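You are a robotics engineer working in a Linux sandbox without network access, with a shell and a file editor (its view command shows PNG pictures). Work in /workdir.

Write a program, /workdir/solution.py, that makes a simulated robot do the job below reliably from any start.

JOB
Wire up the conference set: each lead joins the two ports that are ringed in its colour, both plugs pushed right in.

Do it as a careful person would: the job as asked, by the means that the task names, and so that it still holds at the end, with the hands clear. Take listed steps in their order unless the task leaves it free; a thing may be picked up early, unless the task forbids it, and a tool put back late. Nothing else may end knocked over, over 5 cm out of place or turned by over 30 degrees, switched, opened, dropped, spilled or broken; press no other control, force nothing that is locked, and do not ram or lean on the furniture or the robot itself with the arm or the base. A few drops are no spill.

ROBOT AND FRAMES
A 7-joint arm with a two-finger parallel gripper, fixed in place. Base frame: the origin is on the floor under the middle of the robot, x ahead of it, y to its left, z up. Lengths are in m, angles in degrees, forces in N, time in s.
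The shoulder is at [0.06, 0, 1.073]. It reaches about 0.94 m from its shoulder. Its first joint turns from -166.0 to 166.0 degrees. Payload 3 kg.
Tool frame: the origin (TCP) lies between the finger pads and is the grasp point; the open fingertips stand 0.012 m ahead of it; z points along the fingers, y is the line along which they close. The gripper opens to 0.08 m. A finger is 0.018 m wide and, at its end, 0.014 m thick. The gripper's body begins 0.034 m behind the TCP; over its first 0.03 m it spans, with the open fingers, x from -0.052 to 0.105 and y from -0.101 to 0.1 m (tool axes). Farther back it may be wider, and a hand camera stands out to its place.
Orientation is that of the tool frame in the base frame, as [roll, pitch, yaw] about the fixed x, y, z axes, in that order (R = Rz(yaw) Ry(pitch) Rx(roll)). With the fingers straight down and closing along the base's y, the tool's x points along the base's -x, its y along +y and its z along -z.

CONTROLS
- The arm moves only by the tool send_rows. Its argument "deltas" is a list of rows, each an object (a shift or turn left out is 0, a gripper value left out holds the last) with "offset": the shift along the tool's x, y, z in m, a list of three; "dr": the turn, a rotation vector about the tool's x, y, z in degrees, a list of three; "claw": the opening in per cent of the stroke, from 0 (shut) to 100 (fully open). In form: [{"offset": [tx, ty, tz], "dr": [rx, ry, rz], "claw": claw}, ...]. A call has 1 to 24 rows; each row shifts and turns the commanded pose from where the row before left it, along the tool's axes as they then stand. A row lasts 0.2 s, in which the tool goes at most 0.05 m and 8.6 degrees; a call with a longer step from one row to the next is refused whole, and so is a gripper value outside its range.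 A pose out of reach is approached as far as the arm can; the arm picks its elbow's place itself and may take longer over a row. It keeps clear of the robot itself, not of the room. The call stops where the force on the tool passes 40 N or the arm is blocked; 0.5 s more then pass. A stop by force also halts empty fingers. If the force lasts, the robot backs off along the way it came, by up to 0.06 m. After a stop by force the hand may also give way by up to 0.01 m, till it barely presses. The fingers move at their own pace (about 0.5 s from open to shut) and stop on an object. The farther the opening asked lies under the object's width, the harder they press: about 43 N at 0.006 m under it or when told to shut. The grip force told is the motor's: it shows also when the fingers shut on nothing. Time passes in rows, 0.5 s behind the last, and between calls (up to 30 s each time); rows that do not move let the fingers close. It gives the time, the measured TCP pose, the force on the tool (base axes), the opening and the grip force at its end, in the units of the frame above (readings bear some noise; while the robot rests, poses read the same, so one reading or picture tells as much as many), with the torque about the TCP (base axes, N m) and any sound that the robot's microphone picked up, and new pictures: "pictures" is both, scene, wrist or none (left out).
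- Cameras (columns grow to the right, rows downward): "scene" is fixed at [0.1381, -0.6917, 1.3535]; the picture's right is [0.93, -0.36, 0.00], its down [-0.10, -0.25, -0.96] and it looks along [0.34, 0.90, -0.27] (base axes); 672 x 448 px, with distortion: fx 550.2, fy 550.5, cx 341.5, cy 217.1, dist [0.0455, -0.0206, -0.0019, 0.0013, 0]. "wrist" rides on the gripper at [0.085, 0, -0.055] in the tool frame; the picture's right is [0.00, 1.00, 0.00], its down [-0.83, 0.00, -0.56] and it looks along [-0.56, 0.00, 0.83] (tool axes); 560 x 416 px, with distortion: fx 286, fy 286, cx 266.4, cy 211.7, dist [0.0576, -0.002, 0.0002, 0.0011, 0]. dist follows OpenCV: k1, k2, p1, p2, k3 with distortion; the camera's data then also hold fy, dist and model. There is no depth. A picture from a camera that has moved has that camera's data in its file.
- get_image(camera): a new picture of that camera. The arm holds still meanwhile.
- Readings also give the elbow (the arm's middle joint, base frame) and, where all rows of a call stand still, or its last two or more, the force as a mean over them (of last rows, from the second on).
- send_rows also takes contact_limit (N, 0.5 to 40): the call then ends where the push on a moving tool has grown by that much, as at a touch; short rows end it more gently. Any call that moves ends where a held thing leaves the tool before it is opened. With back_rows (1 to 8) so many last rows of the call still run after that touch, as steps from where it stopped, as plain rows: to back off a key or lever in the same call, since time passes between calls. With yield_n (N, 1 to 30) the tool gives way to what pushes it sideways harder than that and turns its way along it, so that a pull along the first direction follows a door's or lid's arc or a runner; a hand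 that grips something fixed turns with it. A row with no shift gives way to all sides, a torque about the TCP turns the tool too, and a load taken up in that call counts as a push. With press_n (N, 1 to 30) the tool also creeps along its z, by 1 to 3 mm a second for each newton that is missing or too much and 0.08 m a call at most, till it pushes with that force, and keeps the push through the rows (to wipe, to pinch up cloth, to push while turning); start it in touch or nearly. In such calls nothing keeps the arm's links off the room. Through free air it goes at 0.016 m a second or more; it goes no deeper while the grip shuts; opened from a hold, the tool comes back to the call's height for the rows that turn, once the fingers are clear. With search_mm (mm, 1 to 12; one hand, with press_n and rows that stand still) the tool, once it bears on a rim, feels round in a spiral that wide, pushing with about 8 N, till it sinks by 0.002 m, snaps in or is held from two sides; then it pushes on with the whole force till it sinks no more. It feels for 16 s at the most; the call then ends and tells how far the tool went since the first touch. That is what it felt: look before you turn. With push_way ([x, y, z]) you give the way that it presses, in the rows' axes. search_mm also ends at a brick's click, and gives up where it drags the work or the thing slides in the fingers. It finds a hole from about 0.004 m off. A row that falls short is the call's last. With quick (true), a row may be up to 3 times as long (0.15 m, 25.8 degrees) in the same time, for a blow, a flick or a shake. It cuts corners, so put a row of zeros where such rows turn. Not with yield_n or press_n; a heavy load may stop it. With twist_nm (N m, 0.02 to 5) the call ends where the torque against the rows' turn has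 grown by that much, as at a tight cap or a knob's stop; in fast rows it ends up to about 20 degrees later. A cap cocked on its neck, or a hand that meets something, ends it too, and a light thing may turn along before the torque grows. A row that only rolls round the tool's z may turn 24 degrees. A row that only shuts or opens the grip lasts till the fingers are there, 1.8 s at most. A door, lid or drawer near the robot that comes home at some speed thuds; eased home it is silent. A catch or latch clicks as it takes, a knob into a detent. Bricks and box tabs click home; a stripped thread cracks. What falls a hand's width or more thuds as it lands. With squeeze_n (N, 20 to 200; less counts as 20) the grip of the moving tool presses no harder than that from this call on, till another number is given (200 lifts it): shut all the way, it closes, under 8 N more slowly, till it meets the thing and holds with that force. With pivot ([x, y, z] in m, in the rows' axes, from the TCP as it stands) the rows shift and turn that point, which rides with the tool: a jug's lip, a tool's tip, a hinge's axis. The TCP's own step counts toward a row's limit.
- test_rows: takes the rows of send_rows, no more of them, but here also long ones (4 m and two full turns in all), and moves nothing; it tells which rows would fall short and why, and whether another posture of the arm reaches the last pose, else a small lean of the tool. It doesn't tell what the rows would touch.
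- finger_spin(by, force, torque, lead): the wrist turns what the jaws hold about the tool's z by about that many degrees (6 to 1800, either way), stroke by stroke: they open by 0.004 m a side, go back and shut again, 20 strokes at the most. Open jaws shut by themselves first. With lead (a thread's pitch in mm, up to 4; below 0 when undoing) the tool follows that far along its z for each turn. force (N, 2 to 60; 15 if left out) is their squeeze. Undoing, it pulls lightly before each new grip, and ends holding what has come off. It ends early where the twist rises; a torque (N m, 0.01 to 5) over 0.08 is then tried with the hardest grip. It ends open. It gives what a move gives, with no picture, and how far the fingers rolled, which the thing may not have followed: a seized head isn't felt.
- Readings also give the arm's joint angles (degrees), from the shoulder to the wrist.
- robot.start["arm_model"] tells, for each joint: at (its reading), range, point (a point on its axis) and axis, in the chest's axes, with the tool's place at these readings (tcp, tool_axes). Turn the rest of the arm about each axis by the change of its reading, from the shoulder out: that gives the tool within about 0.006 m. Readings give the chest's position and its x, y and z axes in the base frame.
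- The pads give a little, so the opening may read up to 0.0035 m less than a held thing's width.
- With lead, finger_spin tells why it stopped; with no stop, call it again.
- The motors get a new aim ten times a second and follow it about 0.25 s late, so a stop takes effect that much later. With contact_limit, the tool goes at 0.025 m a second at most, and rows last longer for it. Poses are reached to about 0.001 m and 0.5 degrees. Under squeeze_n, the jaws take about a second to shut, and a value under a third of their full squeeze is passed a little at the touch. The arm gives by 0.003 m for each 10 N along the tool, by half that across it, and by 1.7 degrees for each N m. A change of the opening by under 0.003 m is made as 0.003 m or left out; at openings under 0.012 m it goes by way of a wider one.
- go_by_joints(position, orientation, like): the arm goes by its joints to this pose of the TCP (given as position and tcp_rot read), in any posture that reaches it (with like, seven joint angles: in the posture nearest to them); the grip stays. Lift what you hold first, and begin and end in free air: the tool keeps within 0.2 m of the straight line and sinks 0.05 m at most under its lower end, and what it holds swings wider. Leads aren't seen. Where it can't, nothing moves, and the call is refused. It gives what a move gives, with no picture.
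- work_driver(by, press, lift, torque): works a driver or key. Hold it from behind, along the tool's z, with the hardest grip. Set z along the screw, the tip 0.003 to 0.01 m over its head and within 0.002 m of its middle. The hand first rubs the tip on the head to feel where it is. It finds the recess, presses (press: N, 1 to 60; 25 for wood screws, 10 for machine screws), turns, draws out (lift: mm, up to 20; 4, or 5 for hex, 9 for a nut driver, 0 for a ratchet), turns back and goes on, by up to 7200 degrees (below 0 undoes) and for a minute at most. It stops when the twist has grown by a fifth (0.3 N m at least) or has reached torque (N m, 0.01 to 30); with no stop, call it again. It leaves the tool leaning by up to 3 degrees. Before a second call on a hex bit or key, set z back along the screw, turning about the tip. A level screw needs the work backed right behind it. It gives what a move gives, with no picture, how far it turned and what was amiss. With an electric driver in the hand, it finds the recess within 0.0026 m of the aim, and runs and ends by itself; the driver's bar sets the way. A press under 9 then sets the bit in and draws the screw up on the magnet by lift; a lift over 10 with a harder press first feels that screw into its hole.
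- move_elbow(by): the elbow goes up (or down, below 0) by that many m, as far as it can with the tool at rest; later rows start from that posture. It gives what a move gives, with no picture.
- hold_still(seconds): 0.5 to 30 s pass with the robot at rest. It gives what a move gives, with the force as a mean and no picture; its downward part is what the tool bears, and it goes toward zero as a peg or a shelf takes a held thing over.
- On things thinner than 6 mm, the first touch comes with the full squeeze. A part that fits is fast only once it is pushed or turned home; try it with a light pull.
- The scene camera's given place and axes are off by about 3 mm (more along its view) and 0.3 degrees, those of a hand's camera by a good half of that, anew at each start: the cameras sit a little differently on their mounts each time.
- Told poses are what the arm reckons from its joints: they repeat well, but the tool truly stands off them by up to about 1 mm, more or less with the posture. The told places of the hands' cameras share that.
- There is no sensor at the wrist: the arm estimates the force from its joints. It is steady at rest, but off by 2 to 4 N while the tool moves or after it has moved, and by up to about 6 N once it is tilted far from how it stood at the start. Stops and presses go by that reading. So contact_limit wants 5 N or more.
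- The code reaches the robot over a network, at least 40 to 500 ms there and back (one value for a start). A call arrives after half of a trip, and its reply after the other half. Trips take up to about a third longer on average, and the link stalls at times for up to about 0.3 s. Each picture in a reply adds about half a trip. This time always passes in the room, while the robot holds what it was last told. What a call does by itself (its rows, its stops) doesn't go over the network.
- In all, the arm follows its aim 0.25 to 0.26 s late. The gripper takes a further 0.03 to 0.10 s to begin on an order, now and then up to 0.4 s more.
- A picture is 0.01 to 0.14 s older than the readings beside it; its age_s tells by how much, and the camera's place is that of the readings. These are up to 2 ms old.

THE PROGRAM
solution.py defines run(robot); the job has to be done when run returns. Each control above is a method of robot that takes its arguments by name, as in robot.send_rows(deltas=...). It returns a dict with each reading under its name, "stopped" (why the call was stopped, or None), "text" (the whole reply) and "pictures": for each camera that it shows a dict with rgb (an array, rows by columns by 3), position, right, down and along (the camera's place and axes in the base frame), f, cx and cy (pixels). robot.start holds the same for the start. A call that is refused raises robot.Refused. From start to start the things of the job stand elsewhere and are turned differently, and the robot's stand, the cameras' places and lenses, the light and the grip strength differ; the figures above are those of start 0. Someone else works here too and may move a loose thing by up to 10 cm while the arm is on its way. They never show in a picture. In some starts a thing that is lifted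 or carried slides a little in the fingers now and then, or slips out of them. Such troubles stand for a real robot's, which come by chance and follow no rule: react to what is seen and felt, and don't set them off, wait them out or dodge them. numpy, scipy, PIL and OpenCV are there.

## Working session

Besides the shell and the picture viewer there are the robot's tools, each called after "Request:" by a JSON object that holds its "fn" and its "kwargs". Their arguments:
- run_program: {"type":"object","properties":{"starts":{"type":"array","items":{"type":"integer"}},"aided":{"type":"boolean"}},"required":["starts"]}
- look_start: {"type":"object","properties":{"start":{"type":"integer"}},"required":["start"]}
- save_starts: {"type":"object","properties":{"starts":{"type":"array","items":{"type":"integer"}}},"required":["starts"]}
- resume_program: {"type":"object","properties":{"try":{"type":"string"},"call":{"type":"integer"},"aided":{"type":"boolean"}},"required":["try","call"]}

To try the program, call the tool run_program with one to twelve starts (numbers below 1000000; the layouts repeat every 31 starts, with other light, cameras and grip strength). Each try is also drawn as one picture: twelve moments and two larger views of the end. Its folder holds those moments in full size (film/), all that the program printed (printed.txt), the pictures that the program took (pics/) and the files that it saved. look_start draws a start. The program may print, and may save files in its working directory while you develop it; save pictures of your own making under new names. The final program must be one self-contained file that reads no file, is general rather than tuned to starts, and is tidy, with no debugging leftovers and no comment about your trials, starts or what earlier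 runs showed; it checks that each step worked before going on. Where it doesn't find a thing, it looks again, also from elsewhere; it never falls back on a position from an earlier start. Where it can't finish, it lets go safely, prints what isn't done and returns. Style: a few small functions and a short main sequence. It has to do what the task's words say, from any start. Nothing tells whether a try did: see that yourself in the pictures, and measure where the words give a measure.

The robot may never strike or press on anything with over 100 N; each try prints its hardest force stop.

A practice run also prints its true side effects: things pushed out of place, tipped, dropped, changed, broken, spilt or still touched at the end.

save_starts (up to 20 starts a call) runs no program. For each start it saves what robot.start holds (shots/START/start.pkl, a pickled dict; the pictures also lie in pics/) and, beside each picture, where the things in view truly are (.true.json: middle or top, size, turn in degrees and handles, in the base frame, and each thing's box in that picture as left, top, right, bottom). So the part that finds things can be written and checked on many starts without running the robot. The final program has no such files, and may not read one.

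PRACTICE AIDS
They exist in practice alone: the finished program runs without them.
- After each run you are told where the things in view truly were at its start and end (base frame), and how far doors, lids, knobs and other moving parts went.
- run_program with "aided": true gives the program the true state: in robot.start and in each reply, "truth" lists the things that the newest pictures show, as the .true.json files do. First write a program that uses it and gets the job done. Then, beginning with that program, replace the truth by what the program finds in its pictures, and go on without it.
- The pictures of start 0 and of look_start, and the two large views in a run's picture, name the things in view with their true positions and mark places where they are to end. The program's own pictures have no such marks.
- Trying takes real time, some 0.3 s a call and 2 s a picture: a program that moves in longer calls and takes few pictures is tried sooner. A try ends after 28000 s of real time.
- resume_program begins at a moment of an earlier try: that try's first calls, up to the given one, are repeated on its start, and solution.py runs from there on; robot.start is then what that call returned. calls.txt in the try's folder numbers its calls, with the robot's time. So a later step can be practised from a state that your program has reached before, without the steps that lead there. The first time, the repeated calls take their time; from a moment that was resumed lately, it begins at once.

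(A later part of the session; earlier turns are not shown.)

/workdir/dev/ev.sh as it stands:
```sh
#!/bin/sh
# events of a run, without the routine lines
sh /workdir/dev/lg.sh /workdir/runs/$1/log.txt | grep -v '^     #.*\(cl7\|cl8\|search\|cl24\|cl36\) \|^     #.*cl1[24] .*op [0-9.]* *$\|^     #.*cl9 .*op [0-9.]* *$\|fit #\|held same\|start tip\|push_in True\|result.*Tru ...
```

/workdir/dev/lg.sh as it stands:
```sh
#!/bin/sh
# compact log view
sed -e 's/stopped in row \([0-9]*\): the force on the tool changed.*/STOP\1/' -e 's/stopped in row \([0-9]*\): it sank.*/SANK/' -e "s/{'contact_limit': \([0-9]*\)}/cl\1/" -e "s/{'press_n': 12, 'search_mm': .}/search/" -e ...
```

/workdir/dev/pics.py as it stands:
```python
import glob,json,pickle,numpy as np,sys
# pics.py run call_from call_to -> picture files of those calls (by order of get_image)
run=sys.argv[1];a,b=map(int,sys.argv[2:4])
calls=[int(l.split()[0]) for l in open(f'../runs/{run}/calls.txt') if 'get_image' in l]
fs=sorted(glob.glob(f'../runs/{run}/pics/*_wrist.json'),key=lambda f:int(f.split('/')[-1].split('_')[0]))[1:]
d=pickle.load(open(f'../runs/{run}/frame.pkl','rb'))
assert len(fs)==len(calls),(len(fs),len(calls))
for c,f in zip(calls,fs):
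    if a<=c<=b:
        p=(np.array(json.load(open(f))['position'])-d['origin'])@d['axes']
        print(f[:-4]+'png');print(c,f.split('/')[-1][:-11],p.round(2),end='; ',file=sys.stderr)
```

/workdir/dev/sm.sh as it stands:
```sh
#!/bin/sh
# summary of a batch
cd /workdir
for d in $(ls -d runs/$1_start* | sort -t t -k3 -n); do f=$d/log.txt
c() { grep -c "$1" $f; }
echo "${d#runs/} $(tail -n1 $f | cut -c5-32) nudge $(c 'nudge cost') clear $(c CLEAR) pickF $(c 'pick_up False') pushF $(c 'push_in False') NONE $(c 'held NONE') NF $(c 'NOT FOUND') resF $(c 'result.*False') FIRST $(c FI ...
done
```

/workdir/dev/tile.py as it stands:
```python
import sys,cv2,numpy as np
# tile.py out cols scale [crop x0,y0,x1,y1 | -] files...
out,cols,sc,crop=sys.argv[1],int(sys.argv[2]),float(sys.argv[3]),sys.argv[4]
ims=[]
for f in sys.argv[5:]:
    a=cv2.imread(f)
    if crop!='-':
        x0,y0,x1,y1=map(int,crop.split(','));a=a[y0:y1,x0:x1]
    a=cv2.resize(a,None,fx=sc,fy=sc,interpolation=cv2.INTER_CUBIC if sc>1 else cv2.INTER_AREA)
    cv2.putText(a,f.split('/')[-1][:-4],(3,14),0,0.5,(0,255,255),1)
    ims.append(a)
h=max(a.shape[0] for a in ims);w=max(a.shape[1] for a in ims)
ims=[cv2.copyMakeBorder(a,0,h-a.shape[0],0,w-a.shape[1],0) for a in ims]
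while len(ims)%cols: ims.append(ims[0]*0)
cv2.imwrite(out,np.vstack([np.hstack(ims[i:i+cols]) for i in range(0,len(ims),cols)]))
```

Request:
{"fn": "run_program", "kwargs": {"starts": [8,12,15,16,17,18,19,20,21,22,23,25], "aided": true}}

```text
start 8: the program ran to its end; ended at 786 s after 422 calls; force stops 2, the hardest at 41 N; side effects: none; picture: runs/015_start8/film.png
truly, at the start (base frame, m): green lead middle [0.251, 0.353, 0.928]; green plug middle [0.094, 0.514, 0.932], turned 44.0 degrees; green plug middle [0.409, 0.193, 0.932], turned -136.0 degrees; blue lead middle [0.638, -0.013, 0.929]; blue plug middle [0.471, 0.102, 0.932], turned 56.0 degrees; blue plug middle [0.806, -0.125, 0.932], turned -120.0 degrees; red lead middle [0.266, 0.394, 0.929]; red plug middle [0.133, 0.531, 0.932], turned 44.0 degrees; red plug middle [0.398, 0.258, 0.932], turned -136.0 degrees; yellow lead middle [0.63, 0.011, 0.929]; yellow plug middle [0.485, 0.195, 0.932], turned 38.0 degrees; yellow plug middle [0.773, -0.174, 0.932], turned -142.0 degrees; purple lead middle [0.548, 0.142, 0.928]; purple plug middle [0.375, 0.339, 0.932], turned 41.0 degrees; purple plug middle [0.721, -0.055, 0.932], turned -141.0 degrees; white cupboard right key middle [0.471, 0.028, 0.856], turned to 0.0 degrees (shut 0.0, open 90.0)
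truly, at the end (base frame, m): green lead middle [0.329, 0.314, 0.949]; green plug middle [0.33, 0.47, 0.974], turned -49.0 degrees; green plug middle [0.486, 0.296, 0.974], turned -49.0 degrees; blue lead middle [0.547, 0.078, 0.951]; blue plug middle [0.548, 0.222, 0.974], turned -48.0 degrees; blue plug middle [0.68, 0.071, 0.974], turned -48.0 degrees; red lead middle [0.392, 0.262, 0.952]; red plug middle [0.414, 0.377, 0.974], turned -49.0 degrees; red plug middle [0.517, 0.26, 0.974], turned -49.0 degrees; yellow lead middle [0.595, 0.022, 0.951]; yellow plug middle [0.58, 0.187, 0.974], turned -49.0 degrees; yellow plug middle [0.761, -0.017, 0.974], turned -47.0 degrees; purple lead middle [0.642, -0.041, 0.944]; purple plug middle [0.61, 0.149, 0.974], turned -48.0 degrees; purple plug middle [0.838, -0.108, 0.974], turned -50.0 degrees; white cupboard right key middle [0.471, 0.028, 0.856], turned to 0.0 degrees (shut 0.0, open 90.0)
truly, parts that move: white cupboard right key turns from 0 (shut) to 90 (open) degrees: 0 at the start, 0 to 0 on the way, 0 at the end

start 12: the program ran to its end; ended at 786 s after 419 calls; force stops 2, the hardest at 40 N; side effects: none; picture: runs/015_start12/film.png
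truly, at the start (base frame, m): green lead middle [0.382, 0.339, 0.928]; green plug middle [0.236, 0.511, 0.932], turned 40.0 degrees; green plug middle [0.528, 0.168, 0.932], turned -140.0 degrees; blue lead middle [0.808, 0.047, 0.929]; blue plug middle [0.678, 0.202, 0.932], turned 40.0 degrees; blue plug middle [0.939, -0.107, 0.932], turned -140.0 degrees; red lead middle [0.416, 0.501, 0.929]; red plug middle [0.293, 0.647, 0.932], turned 40.0 degrees; red plug middle [0.539, 0.357, 0.932], turned -140.0 degrees; yellow lead middle [0.765, 0.03, 0.928]; yellow plug middle [0.608, 0.203, 0.932], turned 42.0 degrees; yellow plug middle [0.923, -0.144, 0.932], turned -138.0 degrees; purple lead middle [0.58, 0.276, 0.929]; purple plug middle [0.394, 0.461, 0.932], turned 47.0 degrees; purple plug middle [0.78, 0.108, 0.933], turned -124.0 degrees; white cupboard right key middle [0.577, 0.064, 0.856], turned to 0.0 degrees (shut 0.0, open 90.0)
truly, at the end (base frame, m): green lead middle [0.435, 0.35, 0.949]; green plug middle [0.592, 0.331, 0.974], turned -49.0 degrees; blue lead middle [0.664, 0.109, 0.952]; blue plug middle [0.653, 0.257, 0.974], turned -48.0 degrees; blue plug middle [0.786, 0.107, 0.974], turned -49.0 degrees; red lead middle [0.496, 0.299, 0.952]; red plug middle [0.519, 0.413, 0.974], turned -49.0 degrees; red plug middle [0.624, 0.295, 0.974], turned -49.0 degrees; yellow lead middle [0.703, 0.054, 0.948]; yellow plug middle [0.686, 0.222, 0.974], turned -49.0 degrees; yellow plug middle [0.866, 0.018, 0.974], turned -48.0 degrees; purple lead middle [0.75, -0.007, 0.943]; purple plug middle [0.717, 0.185, 0.974], turned -48.0 degrees; purple plug middle [0.944, -0.072, 0.974], turned -50.0 degrees; white cupboard right key middle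 [0.577, 0.064, 0.856], turned to 0.0 degrees (shut 0.0, open 90.0)
truly, parts that move: white cupboard right key turns from 0 (shut) to 90 (open) degrees: 0 at the start, 0 to 0 on the way, 0 at the end

start 15: the program ran to its end; ended at 662 s after 367 calls; force stops 0; side effects: none; picture: runs/015_start15/film.png
truly, at the start (base frame, m): green lead middle [0.304, 0.275, 0.928]; green plug middle [0.163, 0.451, 0.932], turned 39.0 degrees; green plug middle [0.445, 0.099, 0.932], turned -141.0 degrees; blue lead middle [0.673, -0.114, 0.929]; blue plug middle [0.543, 0.041, 0.932], turned 40.0 degrees; blue plug middle [0.804, -0.269, 0.932], turned -140.0 degrees; red lead middle [0.308, 0.407, 0.929]; red plug middle [0.197, 0.561, 0.932], turned 36.0 degrees; red plug middle [0.418, 0.253, 0.932], turned -144.0 degrees; yellow lead middle [0.694, -0.035, 0.928]; yellow plug middle [0.531, 0.134, 0.932], turned 43.0 degrees; yellow plug middle [0.858, -0.202, 0.932], turned -136.0 degrees; purple lead middle [0.554, 0.131, 0.929]; purple plug middle [0.388, 0.335, 0.932], turned 40.0 degrees; purple plug middle [0.7, -0.086, 0.933], turned -154.0 degrees
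truly, at the end (base frame, m): green lead middle [0.365, 0.279, 0.949]; green plug middle [0.366, 0.436, 0.974], turned -49.0 degrees; green plug middle [0.521, 0.26, 0.974], turned -49.0 degrees; blue lead middle [0.575, 0.049, 0.952]; blue plug middle [0.583, 0.186, 0.974], turned -48.0 degrees; blue plug middle [0.714, 0.036, 0.974], turned -49.0 degrees; red lead middle [0.426, 0.228, 0.952]; red plug middle [0.449, 0.342, 0.974], turned -49.0 degrees; red plug middle [0.553, 0.224, 0.974], turned -49.0 degrees; yellow lead middle [0.634, -0.022, 0.947]; yellow plug middle [0.616, 0.151, 0.974], turned -47.0 degrees; yellow plug middle [0.796, -0.052, 0.974], turned -49.0 degrees; purple lead middle [0.679, -0.08, 0.945]; purple plug middle [0.646, 0.115, 0.974], turned -48.0 degrees; purple plug middle [0.874, -0.143, 0.974], turned -50.0 degrees; white cupboard right key middle [0.506, -0.007, 0.856], turned to 0.0 degrees (shut 0.0, open 90.0)
truly, parts that move: white cupboard right key turns from 0 (shut) to 90 (open) degrees: 0 at the start, 0 to 0 on the way, 0 at the end

start 16: the program ran to its end; ended at 766 s after 434 calls; force stops 3, the hardest at 43 N; side effects: none; picture: runs/015_start16/film.png
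truly, at the start (base frame, m): green lead middle [0.353, 0.538, 0.928]; green plug middle [0.237, 0.731, 0.932], turned 31.0 degrees; green plug middle [0.469, 0.346, 0.932], turned -149.0 degrees; blue lead middle [0.666, 0.075, 0.929]; blue plug middle [0.531, 0.226, 0.932], turned 42.0 degrees; blue plug middle [0.801, -0.076, 0.932], turned -138.0 degrees; red lead middle [0.43, 0.572, 0.929]; red plug middle [0.311, 0.72, 0.932], turned 37.0 degrees; red plug middle [0.559, 0.432, 0.932], turned -135.0 degrees; yellow lead middle [0.702, 0.119, 0.928]; yellow plug middle [0.553, 0.3, 0.932], turned 40.0 degrees; yellow plug middle [0.851, -0.062, 0.932], turned -140.0 degrees; purple lead middle [0.552, 0.383, 0.928]; purple plug middle [0.376, 0.577, 0.932], turned 48.0 degrees; purple plug middle [0.713, 0.176, 0.932], turned -143.0 degrees; white cupboard right key middle [0.541, 0.17, 0.856], turned to 0.0 degrees (shut 0.0, open 90.0)
truly, at the end (base frame, m): green lead middle [0.398, 0.457, 0.949]; green plug middle [0.401, 0.612, 0.974], turned -49.0 degrees; green plug middle [0.556, 0.437, 0.974], turned -49.0 degrees; blue lead middle [0.611, 0.224, 0.953]; blue plug middle [0.618, 0.363, 0.975], turned -47.0 degrees; blue plug middle [0.75, 0.214, 0.974], turned -49.0 degrees; red lead middle [0.43, 0.572, 0.929]; red plug middle [0.311, 0.72, 0.932], turned 37.0 degrees; red plug middle [0.559, 0.432, 0.932], turned -135.0 degrees; yellow lead middle [0.665, 0.159, 0.947]; yellow plug middle [0.651, 0.329, 0.974], turned -48.0 degrees; yellow plug middle [0.831, 0.125, 0.974], turned -48.0 degrees; purple lead middle [0.716, 0.095, 0.945]; purple plug middle [0.682, 0.291, 0.974], turned -47.0 degrees; purple plug middle [0.909, 0.034, 0.974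], turned -49.0 degrees; white cupboard right key middle [0.541, 0.17, 0.856], turned to 0.0 degrees (shut 0.0, open 90.0)
truly, parts that move: white cupboard right key turns from 0 (shut) to 90 (open) degrees: 0 at the start, 0 to 0 on the way, 0 at the end; brown soil slides from 0 (shut) to 2 (open) mm: -0 at the start, -0 to -0 on the way, -0 at the end
Not done: the red port of the hub has no plug.
Not done: the red port of its device has no plug.

start 17: the program ran to its end; ended at 1009 s after 441 calls; force stops 3, the hardest at 41 N; side effects: none; picture: runs/015_start17/film.png
truly, at the start (base frame, m): green lead middle [0.319, 0.416, 0.928]; green plug middle [0.165, 0.581, 0.932], turned 43.0 degrees; green plug middle [0.473, 0.252, 0.932], turned -137.0 degrees; blue lead middle [0.681, 0.028, 0.929]; blue plug middle [0.55, 0.182, 0.932], turned 40.0 degrees; blue plug middle [0.812, -0.126, 0.932], turned -140.0 degrees; red lead middle [0.383, 0.458, 0.929]; red plug middle [0.264, 0.606, 0.932], turned 40.0 degrees; red plug middle [0.509, 0.315, 0.932], turned -138.0 degrees; yellow lead middle [0.732, 0.061, 0.928]; yellow plug middle [0.571, 0.231, 0.932], turned 44.0 degrees; yellow plug middle [0.894, -0.109, 0.932], turned -136.0 degrees; purple lead middle [0.59, 0.253, 0.928]; purple plug middle [0.417, 0.451, 0.932], turned 40.0 degrees; purple plug middle [0.764, 0.056, 0.932], turned -139.0 degrees
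truly, at the end (base frame, m): green lead middle [0.4, 0.385, 0.949]; green plug middle [0.402, 0.542, 0.974], turned -48.0 degrees; green plug middle [0.556, 0.366, 0.974], turned -49.0 degrees; blue lead middle [0.61, 0.156, 0.951]; blue plug middle [0.618, 0.292, 0.974], turned -48.0 degrees; blue plug middle [0.749, 0.143, 0.974], turned -51.0 degrees; red lead middle [0.462, 0.333, 0.952]; red plug middle [0.588, 0.33, 0.974], turned -49.0 degrees; yellow lead middle [0.666, 0.088, 0.946]; yellow plug middle [0.651, 0.258, 0.974], turned -48.0 degrees; yellow plug middle [0.831, 0.054, 0.974], turned -49.0 degrees; purple lead middle [0.72, 0.023, 0.944]; purple plug middle [0.682, 0.221, 0.974], turned -48.0 degrees; purple plug middle [0.91, -0.038, 0.973], turned -47.0 degrees; white cupboard right key middle [0.541, 0.099, 0.856], turned to 0.0 degrees (shut 0.0, open 90.0)
truly, parts that move: white cupboard right key turns from 0 (shut) to 90 (open) degrees: 0 at the start, 0 to 0 on the way, 0 at the end

start 18: the program ran to its end; ended at 908 s after 387 calls; force stops 3, the hardest at 43 N; side effects: none; picture: runs/015_start18/film.png
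truly, at the start (base frame, m): green lead middle [0.355, 0.378, 0.928]; green plug middle [0.2, 0.54, 0.932], turned 44.0 degrees; green plug middle [0.511, 0.215, 0.932], turned -136.0 degrees; blue lead middle [0.788, 0.007, 0.929]; blue plug middle [0.622, 0.118, 0.932], turned 49.0 degrees; blue plug middle [0.931, -0.127, 0.932], turned -148.0 degrees; red lead middle [0.392, 0.489, 0.929]; red plug middle [0.286, 0.647, 0.932], turned 33.0 degrees; red plug middle [0.497, 0.33, 0.932], turned -148.0 degrees; yellow lead middle [0.738, 0.033, 0.929]; yellow plug middle [0.6, 0.222, 0.934], turned 40.0 degrees; yellow plug middle [0.874, -0.158, 0.932], turned -140.0 degrees; purple lead middle [0.572, 0.224, 0.929]; purple plug middle [0.412, 0.432, 0.932], turned 37.0 degrees; purple plug middle [0.716, 0.006, 0.933], turned -157.0 degrees
truly, at the end (base frame, m): green lead middle [0.435, 0.35, 0.949]; green plug middle [0.436, 0.506, 0.974], turned -49.0 degrees; blue lead middle [0.646, 0.12, 0.954]; blue plug middle [0.786, 0.107, 0.974], turned -49.0 degrees; red lead middle [0.497, 0.298, 0.951]; yellow lead middle [0.7, 0.052, 0.947]; yellow plug middle [0.866, 0.019, 0.973], turned -50.0 degrees; purple lead middle [0.752, -0.012, 0.945]; purple plug middle [0.717, 0.185, 0.974], turned -48.0 degrees; purple plug middle [0.944, -0.073, 0.974], turned -50.0 degrees; white cupboard right key middle [0.577, 0.064, 0.856], turned to 0.0 degrees (shut 0.0, open 90.0)
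truly, parts that move: white cupboard right key turns from 0 (shut) to 90 (open) degrees: 0 at the start, 0 to 0 on the way, 0 at the end

start 19: the program ran to its end; ended at 1047 s after 535 calls; force stops 5, the hardest at 42 N; side effects: none; picture: runs/015_start19/film.png
truly, at the start (base frame, m): green lead middle [0.345, 0.406, 0.928]; green plug middle [0.194, 0.573, 0.932], turned 42.0 degrees; green plug middle [0.496, 0.239, 0.932], turned -138.0 degrees; blue lead middle [0.678, 0.012, 0.929]; blue plug middle [0.544, 0.163, 0.932], turned 42.0 degrees; blue plug middle [0.813, -0.14, 0.932], turned -138.0 degrees; red lead middle [0.381, 0.497, 0.929]; red plug middle [0.242, 0.627, 0.932], turned 47.0 degrees; red plug middle [0.521, 0.368, 0.932], turned -133.0 degrees; yellow lead middle [0.698, 0.074, 0.928]; yellow plug middle [0.553, 0.258, 0.932], turned 38.0 degrees; yellow plug middle [0.844, -0.11, 0.932], turned -142.0 degrees; purple lead middle [0.612, 0.259, 0.929]; purple plug middle [0.443, 0.459, 0.933], turned 33.0 degrees; purple plug middle [0.792, 0.067, 0.932], turned -137.0 degrees; white cupboard right key middle [0.541, 0.099, 0.856], turned to 0.0 degrees (shut 0.0, open 90.0)
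truly, at the end (base frame, m): green lead middle [0.4, 0.385, 0.949]; green plug middle [0.402, 0.542, 0.974], turned -49.0 degrees; green plug middle [0.556, 0.366, 0.974], turned -49.0 degrees; blue lead middle [0.612, 0.153, 0.956]; blue plug middle [0.618, 0.293, 0.974], turned -49.0 degrees; blue plug middle [0.75, 0.142, 0.974], turned -47.0 degrees; red lead middle [0.465, 0.328, 0.951]; red plug middle [0.484, 0.448, 0.974], turned -49.0 degrees; red plug middle [0.588, 0.33, 0.974], turned -49.0 degrees; yellow lead middle [0.665, 0.087, 0.947]; yellow plug middle [0.651, 0.256, 0.974], turned -46.0 degrees; yellow plug middle [0.831, 0.054, 0.974], turned -49.0 degrees; purple lead middle [0.712, 0.03, 0.945]; purple plug middle [0.682, 0.221, 0.974], turned -48.0 degrees; purple plug middle [0.909, -0.037, 0.974], turned -49.0 degrees; white cupboard right key middle [0.541, 0.099, 0.856], turned to 0.0 degrees (shut 0.0, open 90.0)
truly, parts that move: white cupboard right key turns from 0 (shut) to 90 (open) degrees: 0 at the start, 0 to 0 on the way, 0 at the end; brown soil slides from 0 (shut) to 2 (open) mm: -0 at the start, -0 to -0 on the way, -0 at the end

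start 20: the program ran to its end; ended at 845 s after 498 calls; force stops 4, the hardest at 42 N; side effects: none; picture: runs/015_start20/film.png
truly, at the start (base frame, m): green lead middle [0.251, 0.478, 0.928]; green plug middle [0.108, 0.653, 0.932], turned 39.0 degrees; green plug middle [0.393, 0.304, 0.932], turned -141.0 degrees; blue lead middle [0.603, 0.092, 0.929]; blue plug middle [0.46, 0.236, 0.932], turned 45.0 degrees; blue plug middle [0.745, -0.052, 0.932], turned -135.0 degrees; red lead middle [0.317, 0.579, 0.929]; red plug middle [0.236, 0.751, 0.932], turned 25.0 degrees; red plug middle [0.399, 0.408, 0.932], turned -155.0 degrees; yellow lead middle [0.615, 0.145, 0.928]; yellow plug middle [0.457, 0.319, 0.932], turned 42.0 degrees; yellow plug middle [0.773, -0.028, 0.932], turned -138.0 degrees; purple lead middle [0.529, 0.343, 0.928]; purple plug middle [0.357, 0.541, 0.932], turned 41.0 degrees; purple plug middle [0.702, 0.146, 0.932], turned -139.0 degrees; white cupboard right key middle [0.471, 0.17, 0.856], turned to 0.0 degrees (shut 0.0, open 90.0)
truly, at the end (base frame, m): green lead middle [0.329, 0.456, 0.949]; green plug middle [0.331, 0.612, 0.974], turned -49.0 degrees; green plug middle [0.486, 0.437, 0.974], turned -49.0 degrees; blue lead middle [0.54, 0.225, 0.953]; blue plug middle [0.547, 0.363, 0.974], turned -48.0 degrees; blue plug middle [0.679, 0.213, 0.974], turned -49.0 degrees; red lead middle [0.391, 0.405, 0.951]; red plug middle [0.414, 0.519, 0.974], turned -49.0 degrees; red plug middle [0.518, 0.401, 0.974], turned -49.0 degrees; yellow lead middle [0.594, 0.16, 0.946]; yellow plug middle [0.581, 0.328, 0.974], turned -48.0 degrees; yellow plug middle [0.761, 0.125, 0.974],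 turned -49.0 degrees; purple lead middle [0.647, 0.094, 0.946]; purple plug middle [0.611, 0.292, 0.974], turned -48.0 degrees; purple plug middle [0.839, 0.034, 0.974], turned -49.0 degrees; white cupboard right key middle [0.471, 0.17, 0.856], turned to 0.0 degrees (shut 0.0, open 90.0)
truly, parts that move: white cupboard right key turns from 0 (shut) to 90 (open) degrees: 0 at the start, 0 to 0 on the way, 0 at the end; brown soil slides from 0 (shut) to 2 (open) mm: -0 at the start, -0 to -0 on the way, -0 at the end

start 21: the program ran to its end; ended at 773 s after 445 calls; force stops 3, the hardest at 45 N; side effects: none; picture: runs/015_start21/film.png
truly, at the start (base frame, m): green lead middle [0.387, 0.347, 0.928]; green plug middle [0.237, 0.515, 0.932], turned 42.0 degrees; green plug middle [0.537, 0.18, 0.932], turned -138.0 degrees; blue lead middle [0.72, -0.027, 0.929]; blue plug middle [0.578, 0.118, 0.932], turned 44.0 degrees; blue plug middle [0.861, -0.172, 0.932], turned -136.0 degrees; red lead middle [0.38, 0.452, 0.929]; red plug middle [0.284, 0.616, 0.932], turned 30.0 degrees; red plug middle [0.477, 0.288, 0.932], turned -150.0 degrees; yellow lead middle [0.735, 0.038, 0.928]; yellow plug middle [0.581, 0.215, 0.932], turned 41.0 degrees; yellow plug middle [0.89, -0.138, 0.932], turned -139.0 degrees; purple lead middle [0.654, 0.188, 0.928]; purple plug middle [0.476, 0.381, 0.932], turned 43.0 degrees; purple plug middle [0.832, -0.005, 0.932], turned -137.0 degrees
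truly, at the end (base frame, m): green lead middle [0.435, 0.35, 0.949]; green plug middle [0.437, 0.506, 0.974], turned -49.0 degrees; green plug middle [0.592, 0.331, 0.974], turned -49.0 degrees; blue lead middle [0.646, 0.119, 0.953]; blue plug middle [0.653, 0.256, 0.974], turned -48.0 degrees; blue plug middle [0.786, 0.108, 0.974], turned -49.0 degrees; red lead middle [0.497, 0.299, 0.952]; red plug middle [0.519, 0.413, 0.974], turned -49.0 degrees; red plug middle [0.623, 0.295, 0.974], turned -49.0 degrees; yellow lead middle [0.7, 0.054, 0.947]; yellow plug middle [0.687, 0.223, 0.974], turned -48.0 degrees; yellow plug middle [0.867, 0.019, 0.974], turned -49.0 degrees; purple lead middle [0.754, -0.011, 0.945]; purple plug middle [0.717, 0.186, 0.974], turned -48.0 degrees; purple plug middle [0.945, -0.072, 0.974], turned -48.0 degrees; white cupboard right key middle [0.577, 0.064, 0.856], turned to 0.0 degrees (shut 0.0, open 90.0)
truly, parts that move: white cupboard right key turns from 0 (shut) to 90 (open) degrees: 0 at the start, 0 to 0 on the way, 0 at the end; brown soil slides from 0 (shut) to 2 (open) mm: -0 at the start, -0 to -0 on the way, -0 at the end

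start 22: the program ran to its end; ended at 761 s after 413 calls; force stops 4, the hardest at 43 N; side effects: none; picture: runs/015_start22/film.png
truly, at the start (base frame, m): green lead middle [0.348, 0.453, 0.928]; green plug middle [0.213, 0.632, 0.932], turned 37.0 degrees; green plug middle [0.484, 0.273, 0.932], turned -143.0 degrees; blue lead middle [0.687, 0.062, 0.929]; blue plug middle [0.56, 0.219, 0.932], turned 39.0 degrees; blue plug middle [0.814, -0.096, 0.932], turned -141.0 degrees; red lead middle [0.348, 0.589, 0.929]; red plug middle [0.241, 0.746, 0.932], turned 34.0 degrees; red plug middle [0.455, 0.432, 0.932], turned -146.0 degrees; yellow lead middle [0.729, 0.136, 0.928]; yellow plug middle [0.557, 0.295, 0.932], turned 47.0 degrees; yellow plug middle [0.902, -0.023, 0.932], turned -133.0 degrees; purple lead middle [0.563, 0.369, 0.928]; purple plug middle [0.389, 0.565, 0.932], turned 42.0 degrees; purple plug middle [0.738, 0.173, 0.932], turned -138.0 degrees; white cupboard right key middle [0.541, 0.17, 0.856], turned to 0.0 degrees (shut 0.0, open 90.0)
truly, at the end (base frame, m): green lead middle [0.4, 0.456, 0.949]; green plug middle [0.401, 0.613, 0.974], turned -49.0 degrees; green plug middle [0.556, 0.437, 0.974], turned -49.0 degrees; blue lead middle [0.611, 0.225, 0.952]; blue plug middle [0.618, 0.363, 0.974], turned -48.0 degrees; blue plug middle [0.75, 0.213, 0.973], turned -49.0 degrees; red lead middle [0.461, 0.404, 0.952]; red plug middle [0.484, 0.519, 0.974], turned -49.0 degrees; red plug middle [0.588, 0.401, 0.974], turned -49.0 degrees; yellow lead middle [0.666, 0.159, 0.947]; yellow plug middle [0.651, 0.328, 0.974], turned -48.0 degrees; yellow plug middle [0.831, 0.124, 0.974],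 turned -47.0 degrees; purple lead middle [0.717, 0.095, 0.945]; purple plug middle [0.682, 0.291, 0.974], turned -48.0 degrees; purple plug middle [0.91, 0.034, 0.974], turned -48.0 degrees; white cupboard right key middle [0.541, 0.17, 0.856], turned to 0.0 degrees (shut 0.0, open 90.0)
truly, parts that move: white cupboard right key turns from 0 (shut) to 90 (open) degrees: 0 at the start, 0 to 0 on the way, 0 at the end

start 23: the program ran to its end; ended at 738 s after 359 calls; force stops 1, the hardest at 40 N; side effects: none; picture: runs/015_start23/film.png
truly, at the start (base frame, m): green lead middle [0.281, 0.514, 0.928]; green plug middle [0.126, 0.677, 0.932], turned 44.0 degrees; green plug middle [0.437, 0.352, 0.932], turned -136.0 degrees; blue lead middle [0.657, 0.117, 0.929]; blue plug middle [0.522, 0.268, 0.932], turned 42.0 degrees; blue plug middle [0.791, -0.035, 0.932], turned -138.0 degrees; red lead middle [0.307, 0.587, 0.929]; red plug middle [0.177, 0.725, 0.932], turned 44.0 degrees; red plug middle [0.438, 0.449, 0.932], turned -137.0 degrees; yellow lead middle [0.67, 0.178, 0.928]; yellow plug middle [0.521, 0.359, 0.932], turned 40.0 degrees; yellow plug middle [0.82, -0.003, 0.932], turned -140.0 degrees; purple lead middle [0.481, 0.477, 0.928]; purple plug middle [0.308, 0.675, 0.932], turned 41.0 degrees; purple plug middle [0.654, 0.279, 0.932], turned -139.0 degrees; white cupboard right key middle [0.506, 0.205, 0.856], turned to 0.0 degrees (shut 0.0, open 90.0)
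truly, at the end (base frame, m): green lead middle [0.364, 0.491, 0.949]; green plug middle [0.366, 0.648, 0.974], turned -49.0 degrees; green plug middle [0.521, 0.472, 0.974], turned -49.0 degrees; blue lead middle [0.574, 0.262, 0.952]; blue plug middle [0.582, 0.399, 0.974], turned -49.0 degrees; blue plug middle [0.714, 0.249, 0.974], turned -51.0 degrees; red lead middle [0.429, 0.435, 0.951]; red plug middle [0.449, 0.554, 0.974], turned -48.0 degrees; red plug middle [0.553, 0.436, 0.974], turned -49.0 degrees; yellow lead middle [0.63, 0.194, 0.947]; yellow plug middle [0.616, 0.364, 0.974], turned -47.0 degrees; yellow plug middle [0.796, 0.16, 0.974], turned -49.0 degrees; purple lead middle [0.681, 0.131, 0.944]; purple plug middle [0.646, 0.327, 0.974], turned -48.0 degrees; purple plug middle [0.874, 0.069, 0.973], turned -49.0 degrees; white cupboard right key middle [0.506, 0.205, 0.856], turned to 0.0 degrees (shut 0.0, open 90.0)
truly, parts that move: white cupboard right key turns from 0 (shut) to 90 (open) degrees: 0 at the start, 0 to 0 on the way, 0 at the end; brown soil slides from 0 (shut) to 2 (open) mm: -0 at the start, -0 to -0 on the way, -0 at the end

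start 25: the program ran to its end; ended at 889 s after 478 calls; force stops 1, the hardest at 44 N; side effects: none; picture: runs/015_start25/film.png
truly, at the start (base frame, m): green lead middle [0.286, 0.478, 0.928]; green plug middle [0.136, 0.645, 0.932], turned 42.0 degrees; green plug middle [0.436, 0.31, 0.932], turned -138.0 degrees; blue lead middle [0.606, 0.097, 0.929]; blue plug middle [0.474, 0.251, 0.932], turned 40.0 degrees; blue plug middle [0.737, -0.057, 0.932], turned -140.0 degrees; red lead middle [0.292, 0.592, 0.929]; red plug middle [0.201, 0.759, 0.932], turned 29.0 degrees; red plug middle [0.383, 0.425, 0.932], turned -151.0 degrees; yellow lead middle [0.642, 0.153, 0.928]; yellow plug middle [0.483, 0.325, 0.932], turned 43.0 degrees; yellow plug middle [0.801, -0.02, 0.932], turned -137.0 degrees; purple lead middle [0.521, 0.355, 0.928]; purple plug middle [0.348, 0.552, 0.932], turned 41.0 degrees; purple plug middle [0.694, 0.157, 0.932], turned -139.0 degrees
truly, at the end (base frame, m): green lead middle [0.329, 0.456, 0.949]; green plug middle [0.331, 0.612, 0.974], turned -49.0 degrees; green plug middle [0.486, 0.437, 0.974], turned -48.0 degrees; blue lead middle [0.54, 0.226, 0.952]; blue plug middle [0.547, 0.364, 0.974], turned -49.0 degrees; blue plug middle [0.68, 0.213, 0.974], turned -49.0 degrees; red lead middle [0.393, 0.4, 0.951]; red plug middle [0.413, 0.519, 0.974], turned -49.0 degrees; red plug middle [0.517, 0.401, 0.974], turned -48.0 degrees; yellow lead middle [0.594, 0.159, 0.946]; yellow plug middle [0.581, 0.328, 0.974], turned -47.0 degrees; yellow plug middle [0.761, 0.125, 0.973], turned -49.0 degrees; purple lead middle [0.646, 0.096, 0.945]; purple plug middle [0.611, 0.292, 0.974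], turned -49.0 degrees; purple plug middle [0.839, 0.034, 0.974], turned -48.0 degrees; white cupboard right key middle [0.471, 0.17, 0.856], turned to 0.0 degrees (shut 0.0, open 90.0)
truly, parts that move: white cupboard right key turns from 0 (shut) to 90 (open) degrees: 0 at the start, 0 to 0 on the way, 0 at the end
```

```bash
cd /workdir; sh dev/sm.sh 015; sh dev/ev.sh 015_start16; grep -h seated runs/015_start*/log.txt | awk '{print $3,$7,$9,$10,$8}' | tr -d '()' | sort | awk '{k=$1" "$2; s[k]=s[k]" "($2=="hub"?$3:$3)} END{for(k in s)print k,s[k]}'
```

```text
015_start8 calls 422 real 942 clock 786 nudge 9 clear 2 pickF 0 pushF 1 NONE 0 NF 0 resF 0 FIRST 0 carry 0 pop 0 CH 0 left 0 10/10  0
015_start12 calls 419 real 986 clock 786 nudge 6 clear 4 pickF 0 pushF 3 NONE 0 NF 0 resF 0 FIRST 0 carry 0 pop 0 CH 0 left 0 10/10  0
015_start15 calls 367 real 761 clock 662 nudge 5 clear 1 pickF 0 pushF 0 NONE 0 NF 0 resF 0 FIRST 0 carry 0 pop 0 CH 0 left 0 10/10  0
015_start16 calls 434 real 824 clock 766 nudge 3 clear 1 pickF 0 pushF 1 NONE 0 NF 0 resF 8 FIRST 0 carry 0 pop 0 CH 1 left 0 8/10  2
015_start17 calls 441 real 1023 clock 10 nudge 7 clear 1 pickF 0 pushF 2 NONE 0 NF 1 resF 1 FIRST 0 carry 0 pop 0 CH 3 left 0 10/10  0
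015_start18 calls 387 real 998 clock 908 nudge 5 clear 1 pickF 0 pushF 2 NONE 0 NF 0 resF 0 FIRST 0 carry 0 pop 0 CH 0 left 0 10/10  0
015_start19 calls 535 real 1394 clock 10 nudge 8 clear 3 pickF 0 pushF 7 NONE 1 NF 0 resF 0 FIRST 1 carry 0 pop 0 CH 0 left 0 10/10  0
015_start20 calls 498 real 905 clock 845 nudge 6 clear 0 pickF 1 pushF 3 NONE 0 NF 3 resF 3 FIRST 0 carry 0 pop 0 CH 6 left 0 10/10  0
015_start21 calls 445 real 863 clock 773 nudge 4 clear 0 pickF 0 pushF 3 NONE 0 NF 2 resF 2 FIRST 0 carry 1 pop 0 CH 7 left 1 10/10  0
015_start22 calls 413 real 880 clock 761 nudge 4 clear 1 pickF 0 pushF 2 NONE 0 NF 1 resF 1 FIRST 0 carry 0 pop 0 CH 3 left 0 10/10  0
015_start23 calls 359 real 871 clock 738 nudge 4 clear 1 pickF 0 pushF 1 NONE 0 NF 0 resF 0 FIRST 0 carry 0 pop 0 CH 0 left 0 10/10  0
015_start25 calls 478 real 946 clock 889 nudge 8 clear 1 pickF 6 pushF 1 NONE 0 NF 0 resF 1 FIRST 0 carry 0 pop 0 CH 1 left 0 10/10  0
== connect the yellow port of the hub 2.5  #36 t48
  found #52 (11.9 -106.2) [88.0] 
  grasp cost 0.09 open 31 at (16.4 -106.4 14.9) [10.0 0.0 88.0]
  pick_up True op 18.0 plan 0
== connect the purple port of its device 2.5  #67 t109
  found #75 (209.1 -68.2) [-93.7] 
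  grasp None
  nudge cost 0.57 hook tilt 20 at (205.1 -51.5 19.4) by (0.0 -57.4 0.0) plan 1
  found #87 (198.1 -125.8) [-111.6] 
  grasp cost 0.29 open 25 at (195.3 -124.7 16.3) [27.0 0.0 -111.6]
  pick_up True op 12.2 plan 2
== connect the purple port of the hub 2.5  #102 t192
  found #110 (-11.0 -93.3) [82.4] 
  grasp None
  nudge cost 0.43 hook tilt 20 at (-7.0 -75.8 19.4) by (0.0 -33.9 0.0) plan 3
  found #122 (-8.7 -123.1) [90.8] 
  grasp cost 0.09 open 25 at (-4.3 -123.1 14.9) [10.0 0.0 90.8]
  pick_up True op 12.2 plan 4
== connect the red port of the hub 2.5  #137 t270
  found #153 (-87.4 -14.7) [-84.8] 
  grasp None
  nudge None plan 5
== result the red port of the hub False
== connect the green port of the hub 2.5  #153 t292
  CLEAR red (-87.3 -14.5)
  nudge None plan 6
  found #165 (-81.9 -138.3) [-100.2] 
  grasp cost 0.09 open 25 at (-86.3 -137.5 14.9) [10.0 0.0 -100.2]
  pick_up True op 12.2 plan 7
    held CORRECTED 
== connect the blue port of its device 2.5  #181 t350
  found #189 (456.2 -169.4) [-89.8] 
  grasp cost 0.09 open 31 at (443.4 -169.5 16.0) [22.0 0.0 -89.8]
  pick_up True op 18.0 plan 8
== connect the blue port of the hub 2.5  #206 t413
  found #214 (2.7 -170.5) [45.6] 
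  grasp cost 0.09 open 31 at (5.9 -173.6 14.9) [10.0 0.0 45.6]
  pick_up True op 18.0 plan 9
== connect the yellow port of its device 2.5  #229 t469
  found #237 (415.0 -127.2) [-75.7] 
  grasp cost 1.13 open 24 at (410.6 -128.3 14.9) [10.0 0.0 -75.7]
  pick_up True op 18.0 plan 10
== connect the red port of its device 2.5  #252 t526
  found #260 (-461.8 -9.9) [84.5] 
  grasp None
  nudge None plan 11
== result the red port of its device False
== connect the green port of its device 2.5  #260 t536
  found #268 (-461.8 -68.2) [73.8] 
  grasp None
  nudge cost 0.63 hook tilt 20 at (-450.2 -51.8 19.4) by (0.0 -38.7 0.0) plan 12
  found #280 (-461.3 -104.2) [87.6] 
  grasp cost 0.09 open 25 at (-446.3 -104.8 16.3) [27.0 0.0 87.6]
  pick_up True op 12.2 plan 13
    held CORRECTED 
  seated the red port of its device None 
  seated the red port of the hub None 
  seated the purple port of its device (-0.5 -3.7 0.1) CHANGED
  push_in False tip (0.6 7.9 0.6) set()
== connect the red port of the hub 4  #325 t639
  found #333 (-87.3 -14.9) [-85.4] 
  grasp None
  nudge None plan 14
== result the red port of the hub False
== connect the red port of its device 4  #333 t649
  found #341 (-461.8 -9.3) [83.7] 
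  grasp None
  nudge None plan 15
== result the red port of its device False
  seated the red port of its device None 
  seated the red port of the hub None 
== connect the red port of the hub 8  #361 t681
  found #369 (-87.4 -14.7) [-85.6] 
  grasp None
  nudge None plan 16
== result the red port of the hub False
== connect the red port of its device 8  #369 t691
  found #377 (-462.0 -9.5) [83.4] 
  grasp None
  nudge None plan 17
== result the red port of its device False
  seated the red port of its device None 
  seated the red port of the hub None 
== connect the red port of the hub 8  #397 t722
  found #405 (-87.2 -15.2) [-84.9] 
  grasp None
  nudge None plan 18
== result the red port of the hub False
== connect the red port of its device 8  #405 t733
  found #413 (-461.7 -10.4) [83.7] 
  grasp None
  nudge None plan 19
== result the red port of its device False
  seated the red port of its device None 
  seated the red port of the hub None 
END calls 434 real 824 clock 766 from 18:26:37
green hub  None -0.4 -0.4 -0.9 -0.9 -0.9 -1.0 -1.1 -1.1 -1.3 -1.3 -1.3 -1.4 -1.4 -1.5 -1.5 -1.6 -1.7 -1.8 -1.8 -1.9
blue device  -0.3 -0.5 -0.6 -0.8 -0.8 -1.1 -1.1 -1.1 -1.2 -1.2 -1.3 -1.3 -1.3 -1.3 -1.5 -1.7 -1.7 -2.0 -3.0 -3.0 0.2 0.3
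yellow device  -0.1 -0.2 -0.6 -0.7 -0.9 -0.9 -0.9 -1.0 -1.1 -1.7 -1.8 -1.8 -1.8 -2.0 -2.1 -2.5 -2.5 0.3 0.4 0.8 1.1
blue hub  -0.2 -0.2 -0.3 -0.4 -0.4 -0.4 -0.7 -0.7 -0.7 -0.8 -0.9 -0.9 -1.0 -1.0 -1.2 -1.3 -1.4 -1.9 0.0 0.1 1.0
red hub  None None None None -0.6 -0.6 -0.7 -0.7 -0.7 -0.8 -0.8 -1.0 -1.3 -1.3 -1.4 -1.4 -1.4 -1.5 -1.6 -1.7 -2.2
purple device  -0.2 -0.3 -0.4 -0.4 -0.6 -0.9 -1.2 -1.4 -1.4 -1.5 -1.8 -1.8 -1.9 -1.9 -2.1 -2.4 -2.7 -2.7 -2.7 -2.7 -2.8 -2.8 -3.0 -3.0 -3.0 -3.3 -3.5 -3.6 -3.6 -3.7
green device  -0.1 -0.1 -0.3 -0.3 -0.4 -0.6 -0.6 -0.7 -0.8 -0.8 -0.8 -0.9 -0.9 -1.1 -1.1 -1.1 -1.5 -1.6 -1.9 0.5 0.6
purple hub  -0.5 -0.7 -0.7 -0.8 -0.9 -1.0 -1.1 -1.3 -1.3 -1.4 -1.4 -1.5 -1.6 -1.9 -1.9 -1.9 -2.0 -2.1 -2.1 -2.4 -2.6 -2.6 0.0
yellow hub  -0.3 -0.5 -0.6 -0.6 -0.7 -0.7 -0.7 -0.8 -1.0 -1.1 -1.3 -1.4 -1.5 -1.6 -1.6 -1.6 -1.6 -1.6 -1.8 -2.1 -2.4
red device  None None None None -0.2 -0.2 -0.3 -0.3 -0.7 -0.7 -0.8 -0.9 -0.9 -1.0 -1.0 -1.2 -1.5 -1.8 -1.8 0.2 0.7
```

```bash
cd /workdir/dev; sed -n 2p ../runs/015_start16/log.txt; python tile.py ../viz/a.png 3 0.95 - $(python pics.py 015_start16 148 153|tail -3) $(python pics.py 015_start16 255 260) $(python pics.py 015_start16 297 324 | sed -n '1p;5p;10p'); grep -n 'seated\|#29[5-9]\|#3[012][0-9]' ../runs/015_start16/log.txt | head -30 | cut -c1-150
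```

```text
g(-324.1 -0.1 48.1)[27.0 0.0] r(-199.1 -0.1 48.0)[22.0 0.0] g(-90.3 0.1 48.0)[10.0 0.0] r(-42.2 0.1 48.0)[10.0 0.0] b(5.8 0.1 48.2)[10.0 0.0] y(54.0 0.0 48.2)[10.0 0.0] p(101.7 0.0 47.9)[10.0 0.0] b(206.2 -0.0 47.7)[22.0 0.0] y(325.7 -0.0 48.0)[10.0 0.0] p(445.9 -0.0 48.0)[27.0 0.0]
157:    fit #296 d (-0.2 -0.6 0.1) [0.1 0.0 -0.1] match 0.98 pitch 0.1 TRUE-est (-0.3 -0.3 -1.3) pitch 1 yaw -0
158:  seated the green port of its device (-0.2 -0.6 0.1) 
159:    fit #298 d (0.2 6.0 -0.1) [-0.1 0.0 -0.0] match 0.00 pitch -0.1 TRUE-est (111.8 -5.5 -43.0) pitch 0 yaw -86
160:  seated the red port of its device None 
161:    fit #300 d (0.2 -1.4 0.0) [0.1 0.0 0.0] match 0.98 pitch 0.1 TRUE-est (-0.8 0.9 -1.1) pitch 0 yaw -0
162:  seated the green port of the hub (0.2 -1.4 0.1) 
163:    fit #302 d (8.0 18.8 0.1) [-0.0 0.0 -0.8] match 0.00 pitch -0.0 TRUE-est (-52.9 -18.4 -43.2) pitch 0 yaw -86
164:  seated the red port of the hub None 
165:    fit #304 d (0.5 -0.7 0.0) [0.0 0.0 1.4] match 0.97 pitch 0.0 TRUE-est (-0.7 0.3 -0.3) pitch 2 yaw 2
166:  seated the blue port of the hub (0.2 -0.7 0.0) 
167:    fit #306 d (0.3 -1.3 0.0) [0.1 0.0 0.3] match 0.98 pitch 0.1 TRUE-est (-1.3 1.2 -1.4) pitch 0 yaw 1
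168:  seated the yellow port of the hub (0.2 -1.3 0.1) 
169:    fit #308 d (0.5 -1.4 0.1) [0.1 0.0 1.1] match 0.98 pitch 0.1 TRUE-est (-0.3 0.9 -1.1) pitch 0 yaw 2
170:  seated the purple port of the hub (0.2 -1.4 0.1) 
171:    fit #310 d (-0.5 -1.1 0.2) [0.2 0.0 -0.5] match 1.00 pitch 0.2 TRUE-est (-1.0 1.4 -1.0) pitch -1 yaw -0
172:  seated the blue port of its device (-0.3 -1.1 0.2) 
173:    fit #312 d (0.3 -1.0 0.0) [0.0 0.0 0.2] match 0.97 pitch 0.0 TRUE-est (-1.0 1.1 -1.1) pitch 0 yaw 1
174:  seated the yellow port of its device (0.3 -1.0 0.0) 
175:    fit #314 d (-0.8 -3.7 0.1) [0.1 0.0 -1.3] match 0.98 pitch 0.1 TRUE-est (-0.2 3.7 -2.1) pitch -2 yaw -1
176:  seated the purple port of its device (-0.5 -3.7 0.1) CHANGED
177:     #316 {'contact_limit': 8} (445.0 -25.9 58.1) F [-3.9 -0.6 -0.2] op 25.6   
179:     #318 {'contact_limit': 7} (445.5 -25.9 58.1) F [-3.2 -0.8 -0.5] op 12.2  stopped in row 5: the force on the tool changed by as much as was as
180:     #319 {'contact_limit': 24} (446.0 -25.3 58.3) F [-2.1 -3.0 -0.4] op 12.2  stopped in row 10: the force on the tool changed by as much as was 
181:     #320 {'contact_limit': 36} (446.2 -24.9 58.8) F [-5.5 -3.8 1.3] op 12.2  stopped in row 13: the force on the tool passed its limit at 43 N (t
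183:    fit #325 d (-0.2 -1.4 0.1) [0.1 -0.0 -0.1] match 0.98 pitch 0.1 TRUE-est (-0.9 1.4 -1.1) pitch 0 yaw -0
184:  seated the purple port of its device (-0.2 -1.4 0.1) 
185:== connect the red port of the hub 4  #325 t639
196:  seated the green port of its device (0.2 -0.6 0.1) 
198:  seated the red port of its device None 
200:  seated the green port of the hub (-0.0 -1.7 0.1) 149 178 [-0.08 -0.28  0.17]; 151 180 [-0.14 -0.16  0.19]; 153 182 [-0.02 -0.16  0.19]; 256 296 [-0.45 -0.28  0.17]; 258 298 [-0.45 -0.16  0.19]; 260 300 [-0.41 -0.16  0.19]; 298 340 [-0.2  -0.16  0.12]; 300 342 [-0.09 -0.15  0.14]; 302 344 [-0.04 -0.15  0.14]; 304 346 [ 0.   -0.15  0.14]; 306 348 [ 0.05 -0.15  0.14]; 308 350 [ 0.1  -0.15  0.14]; 310 352 [ 0.21 -0.16  0.12]; 312 355 [ 0.33 -0.15  0.14]; 314 357 [ 0.44 -0.16  0.11]; 
```

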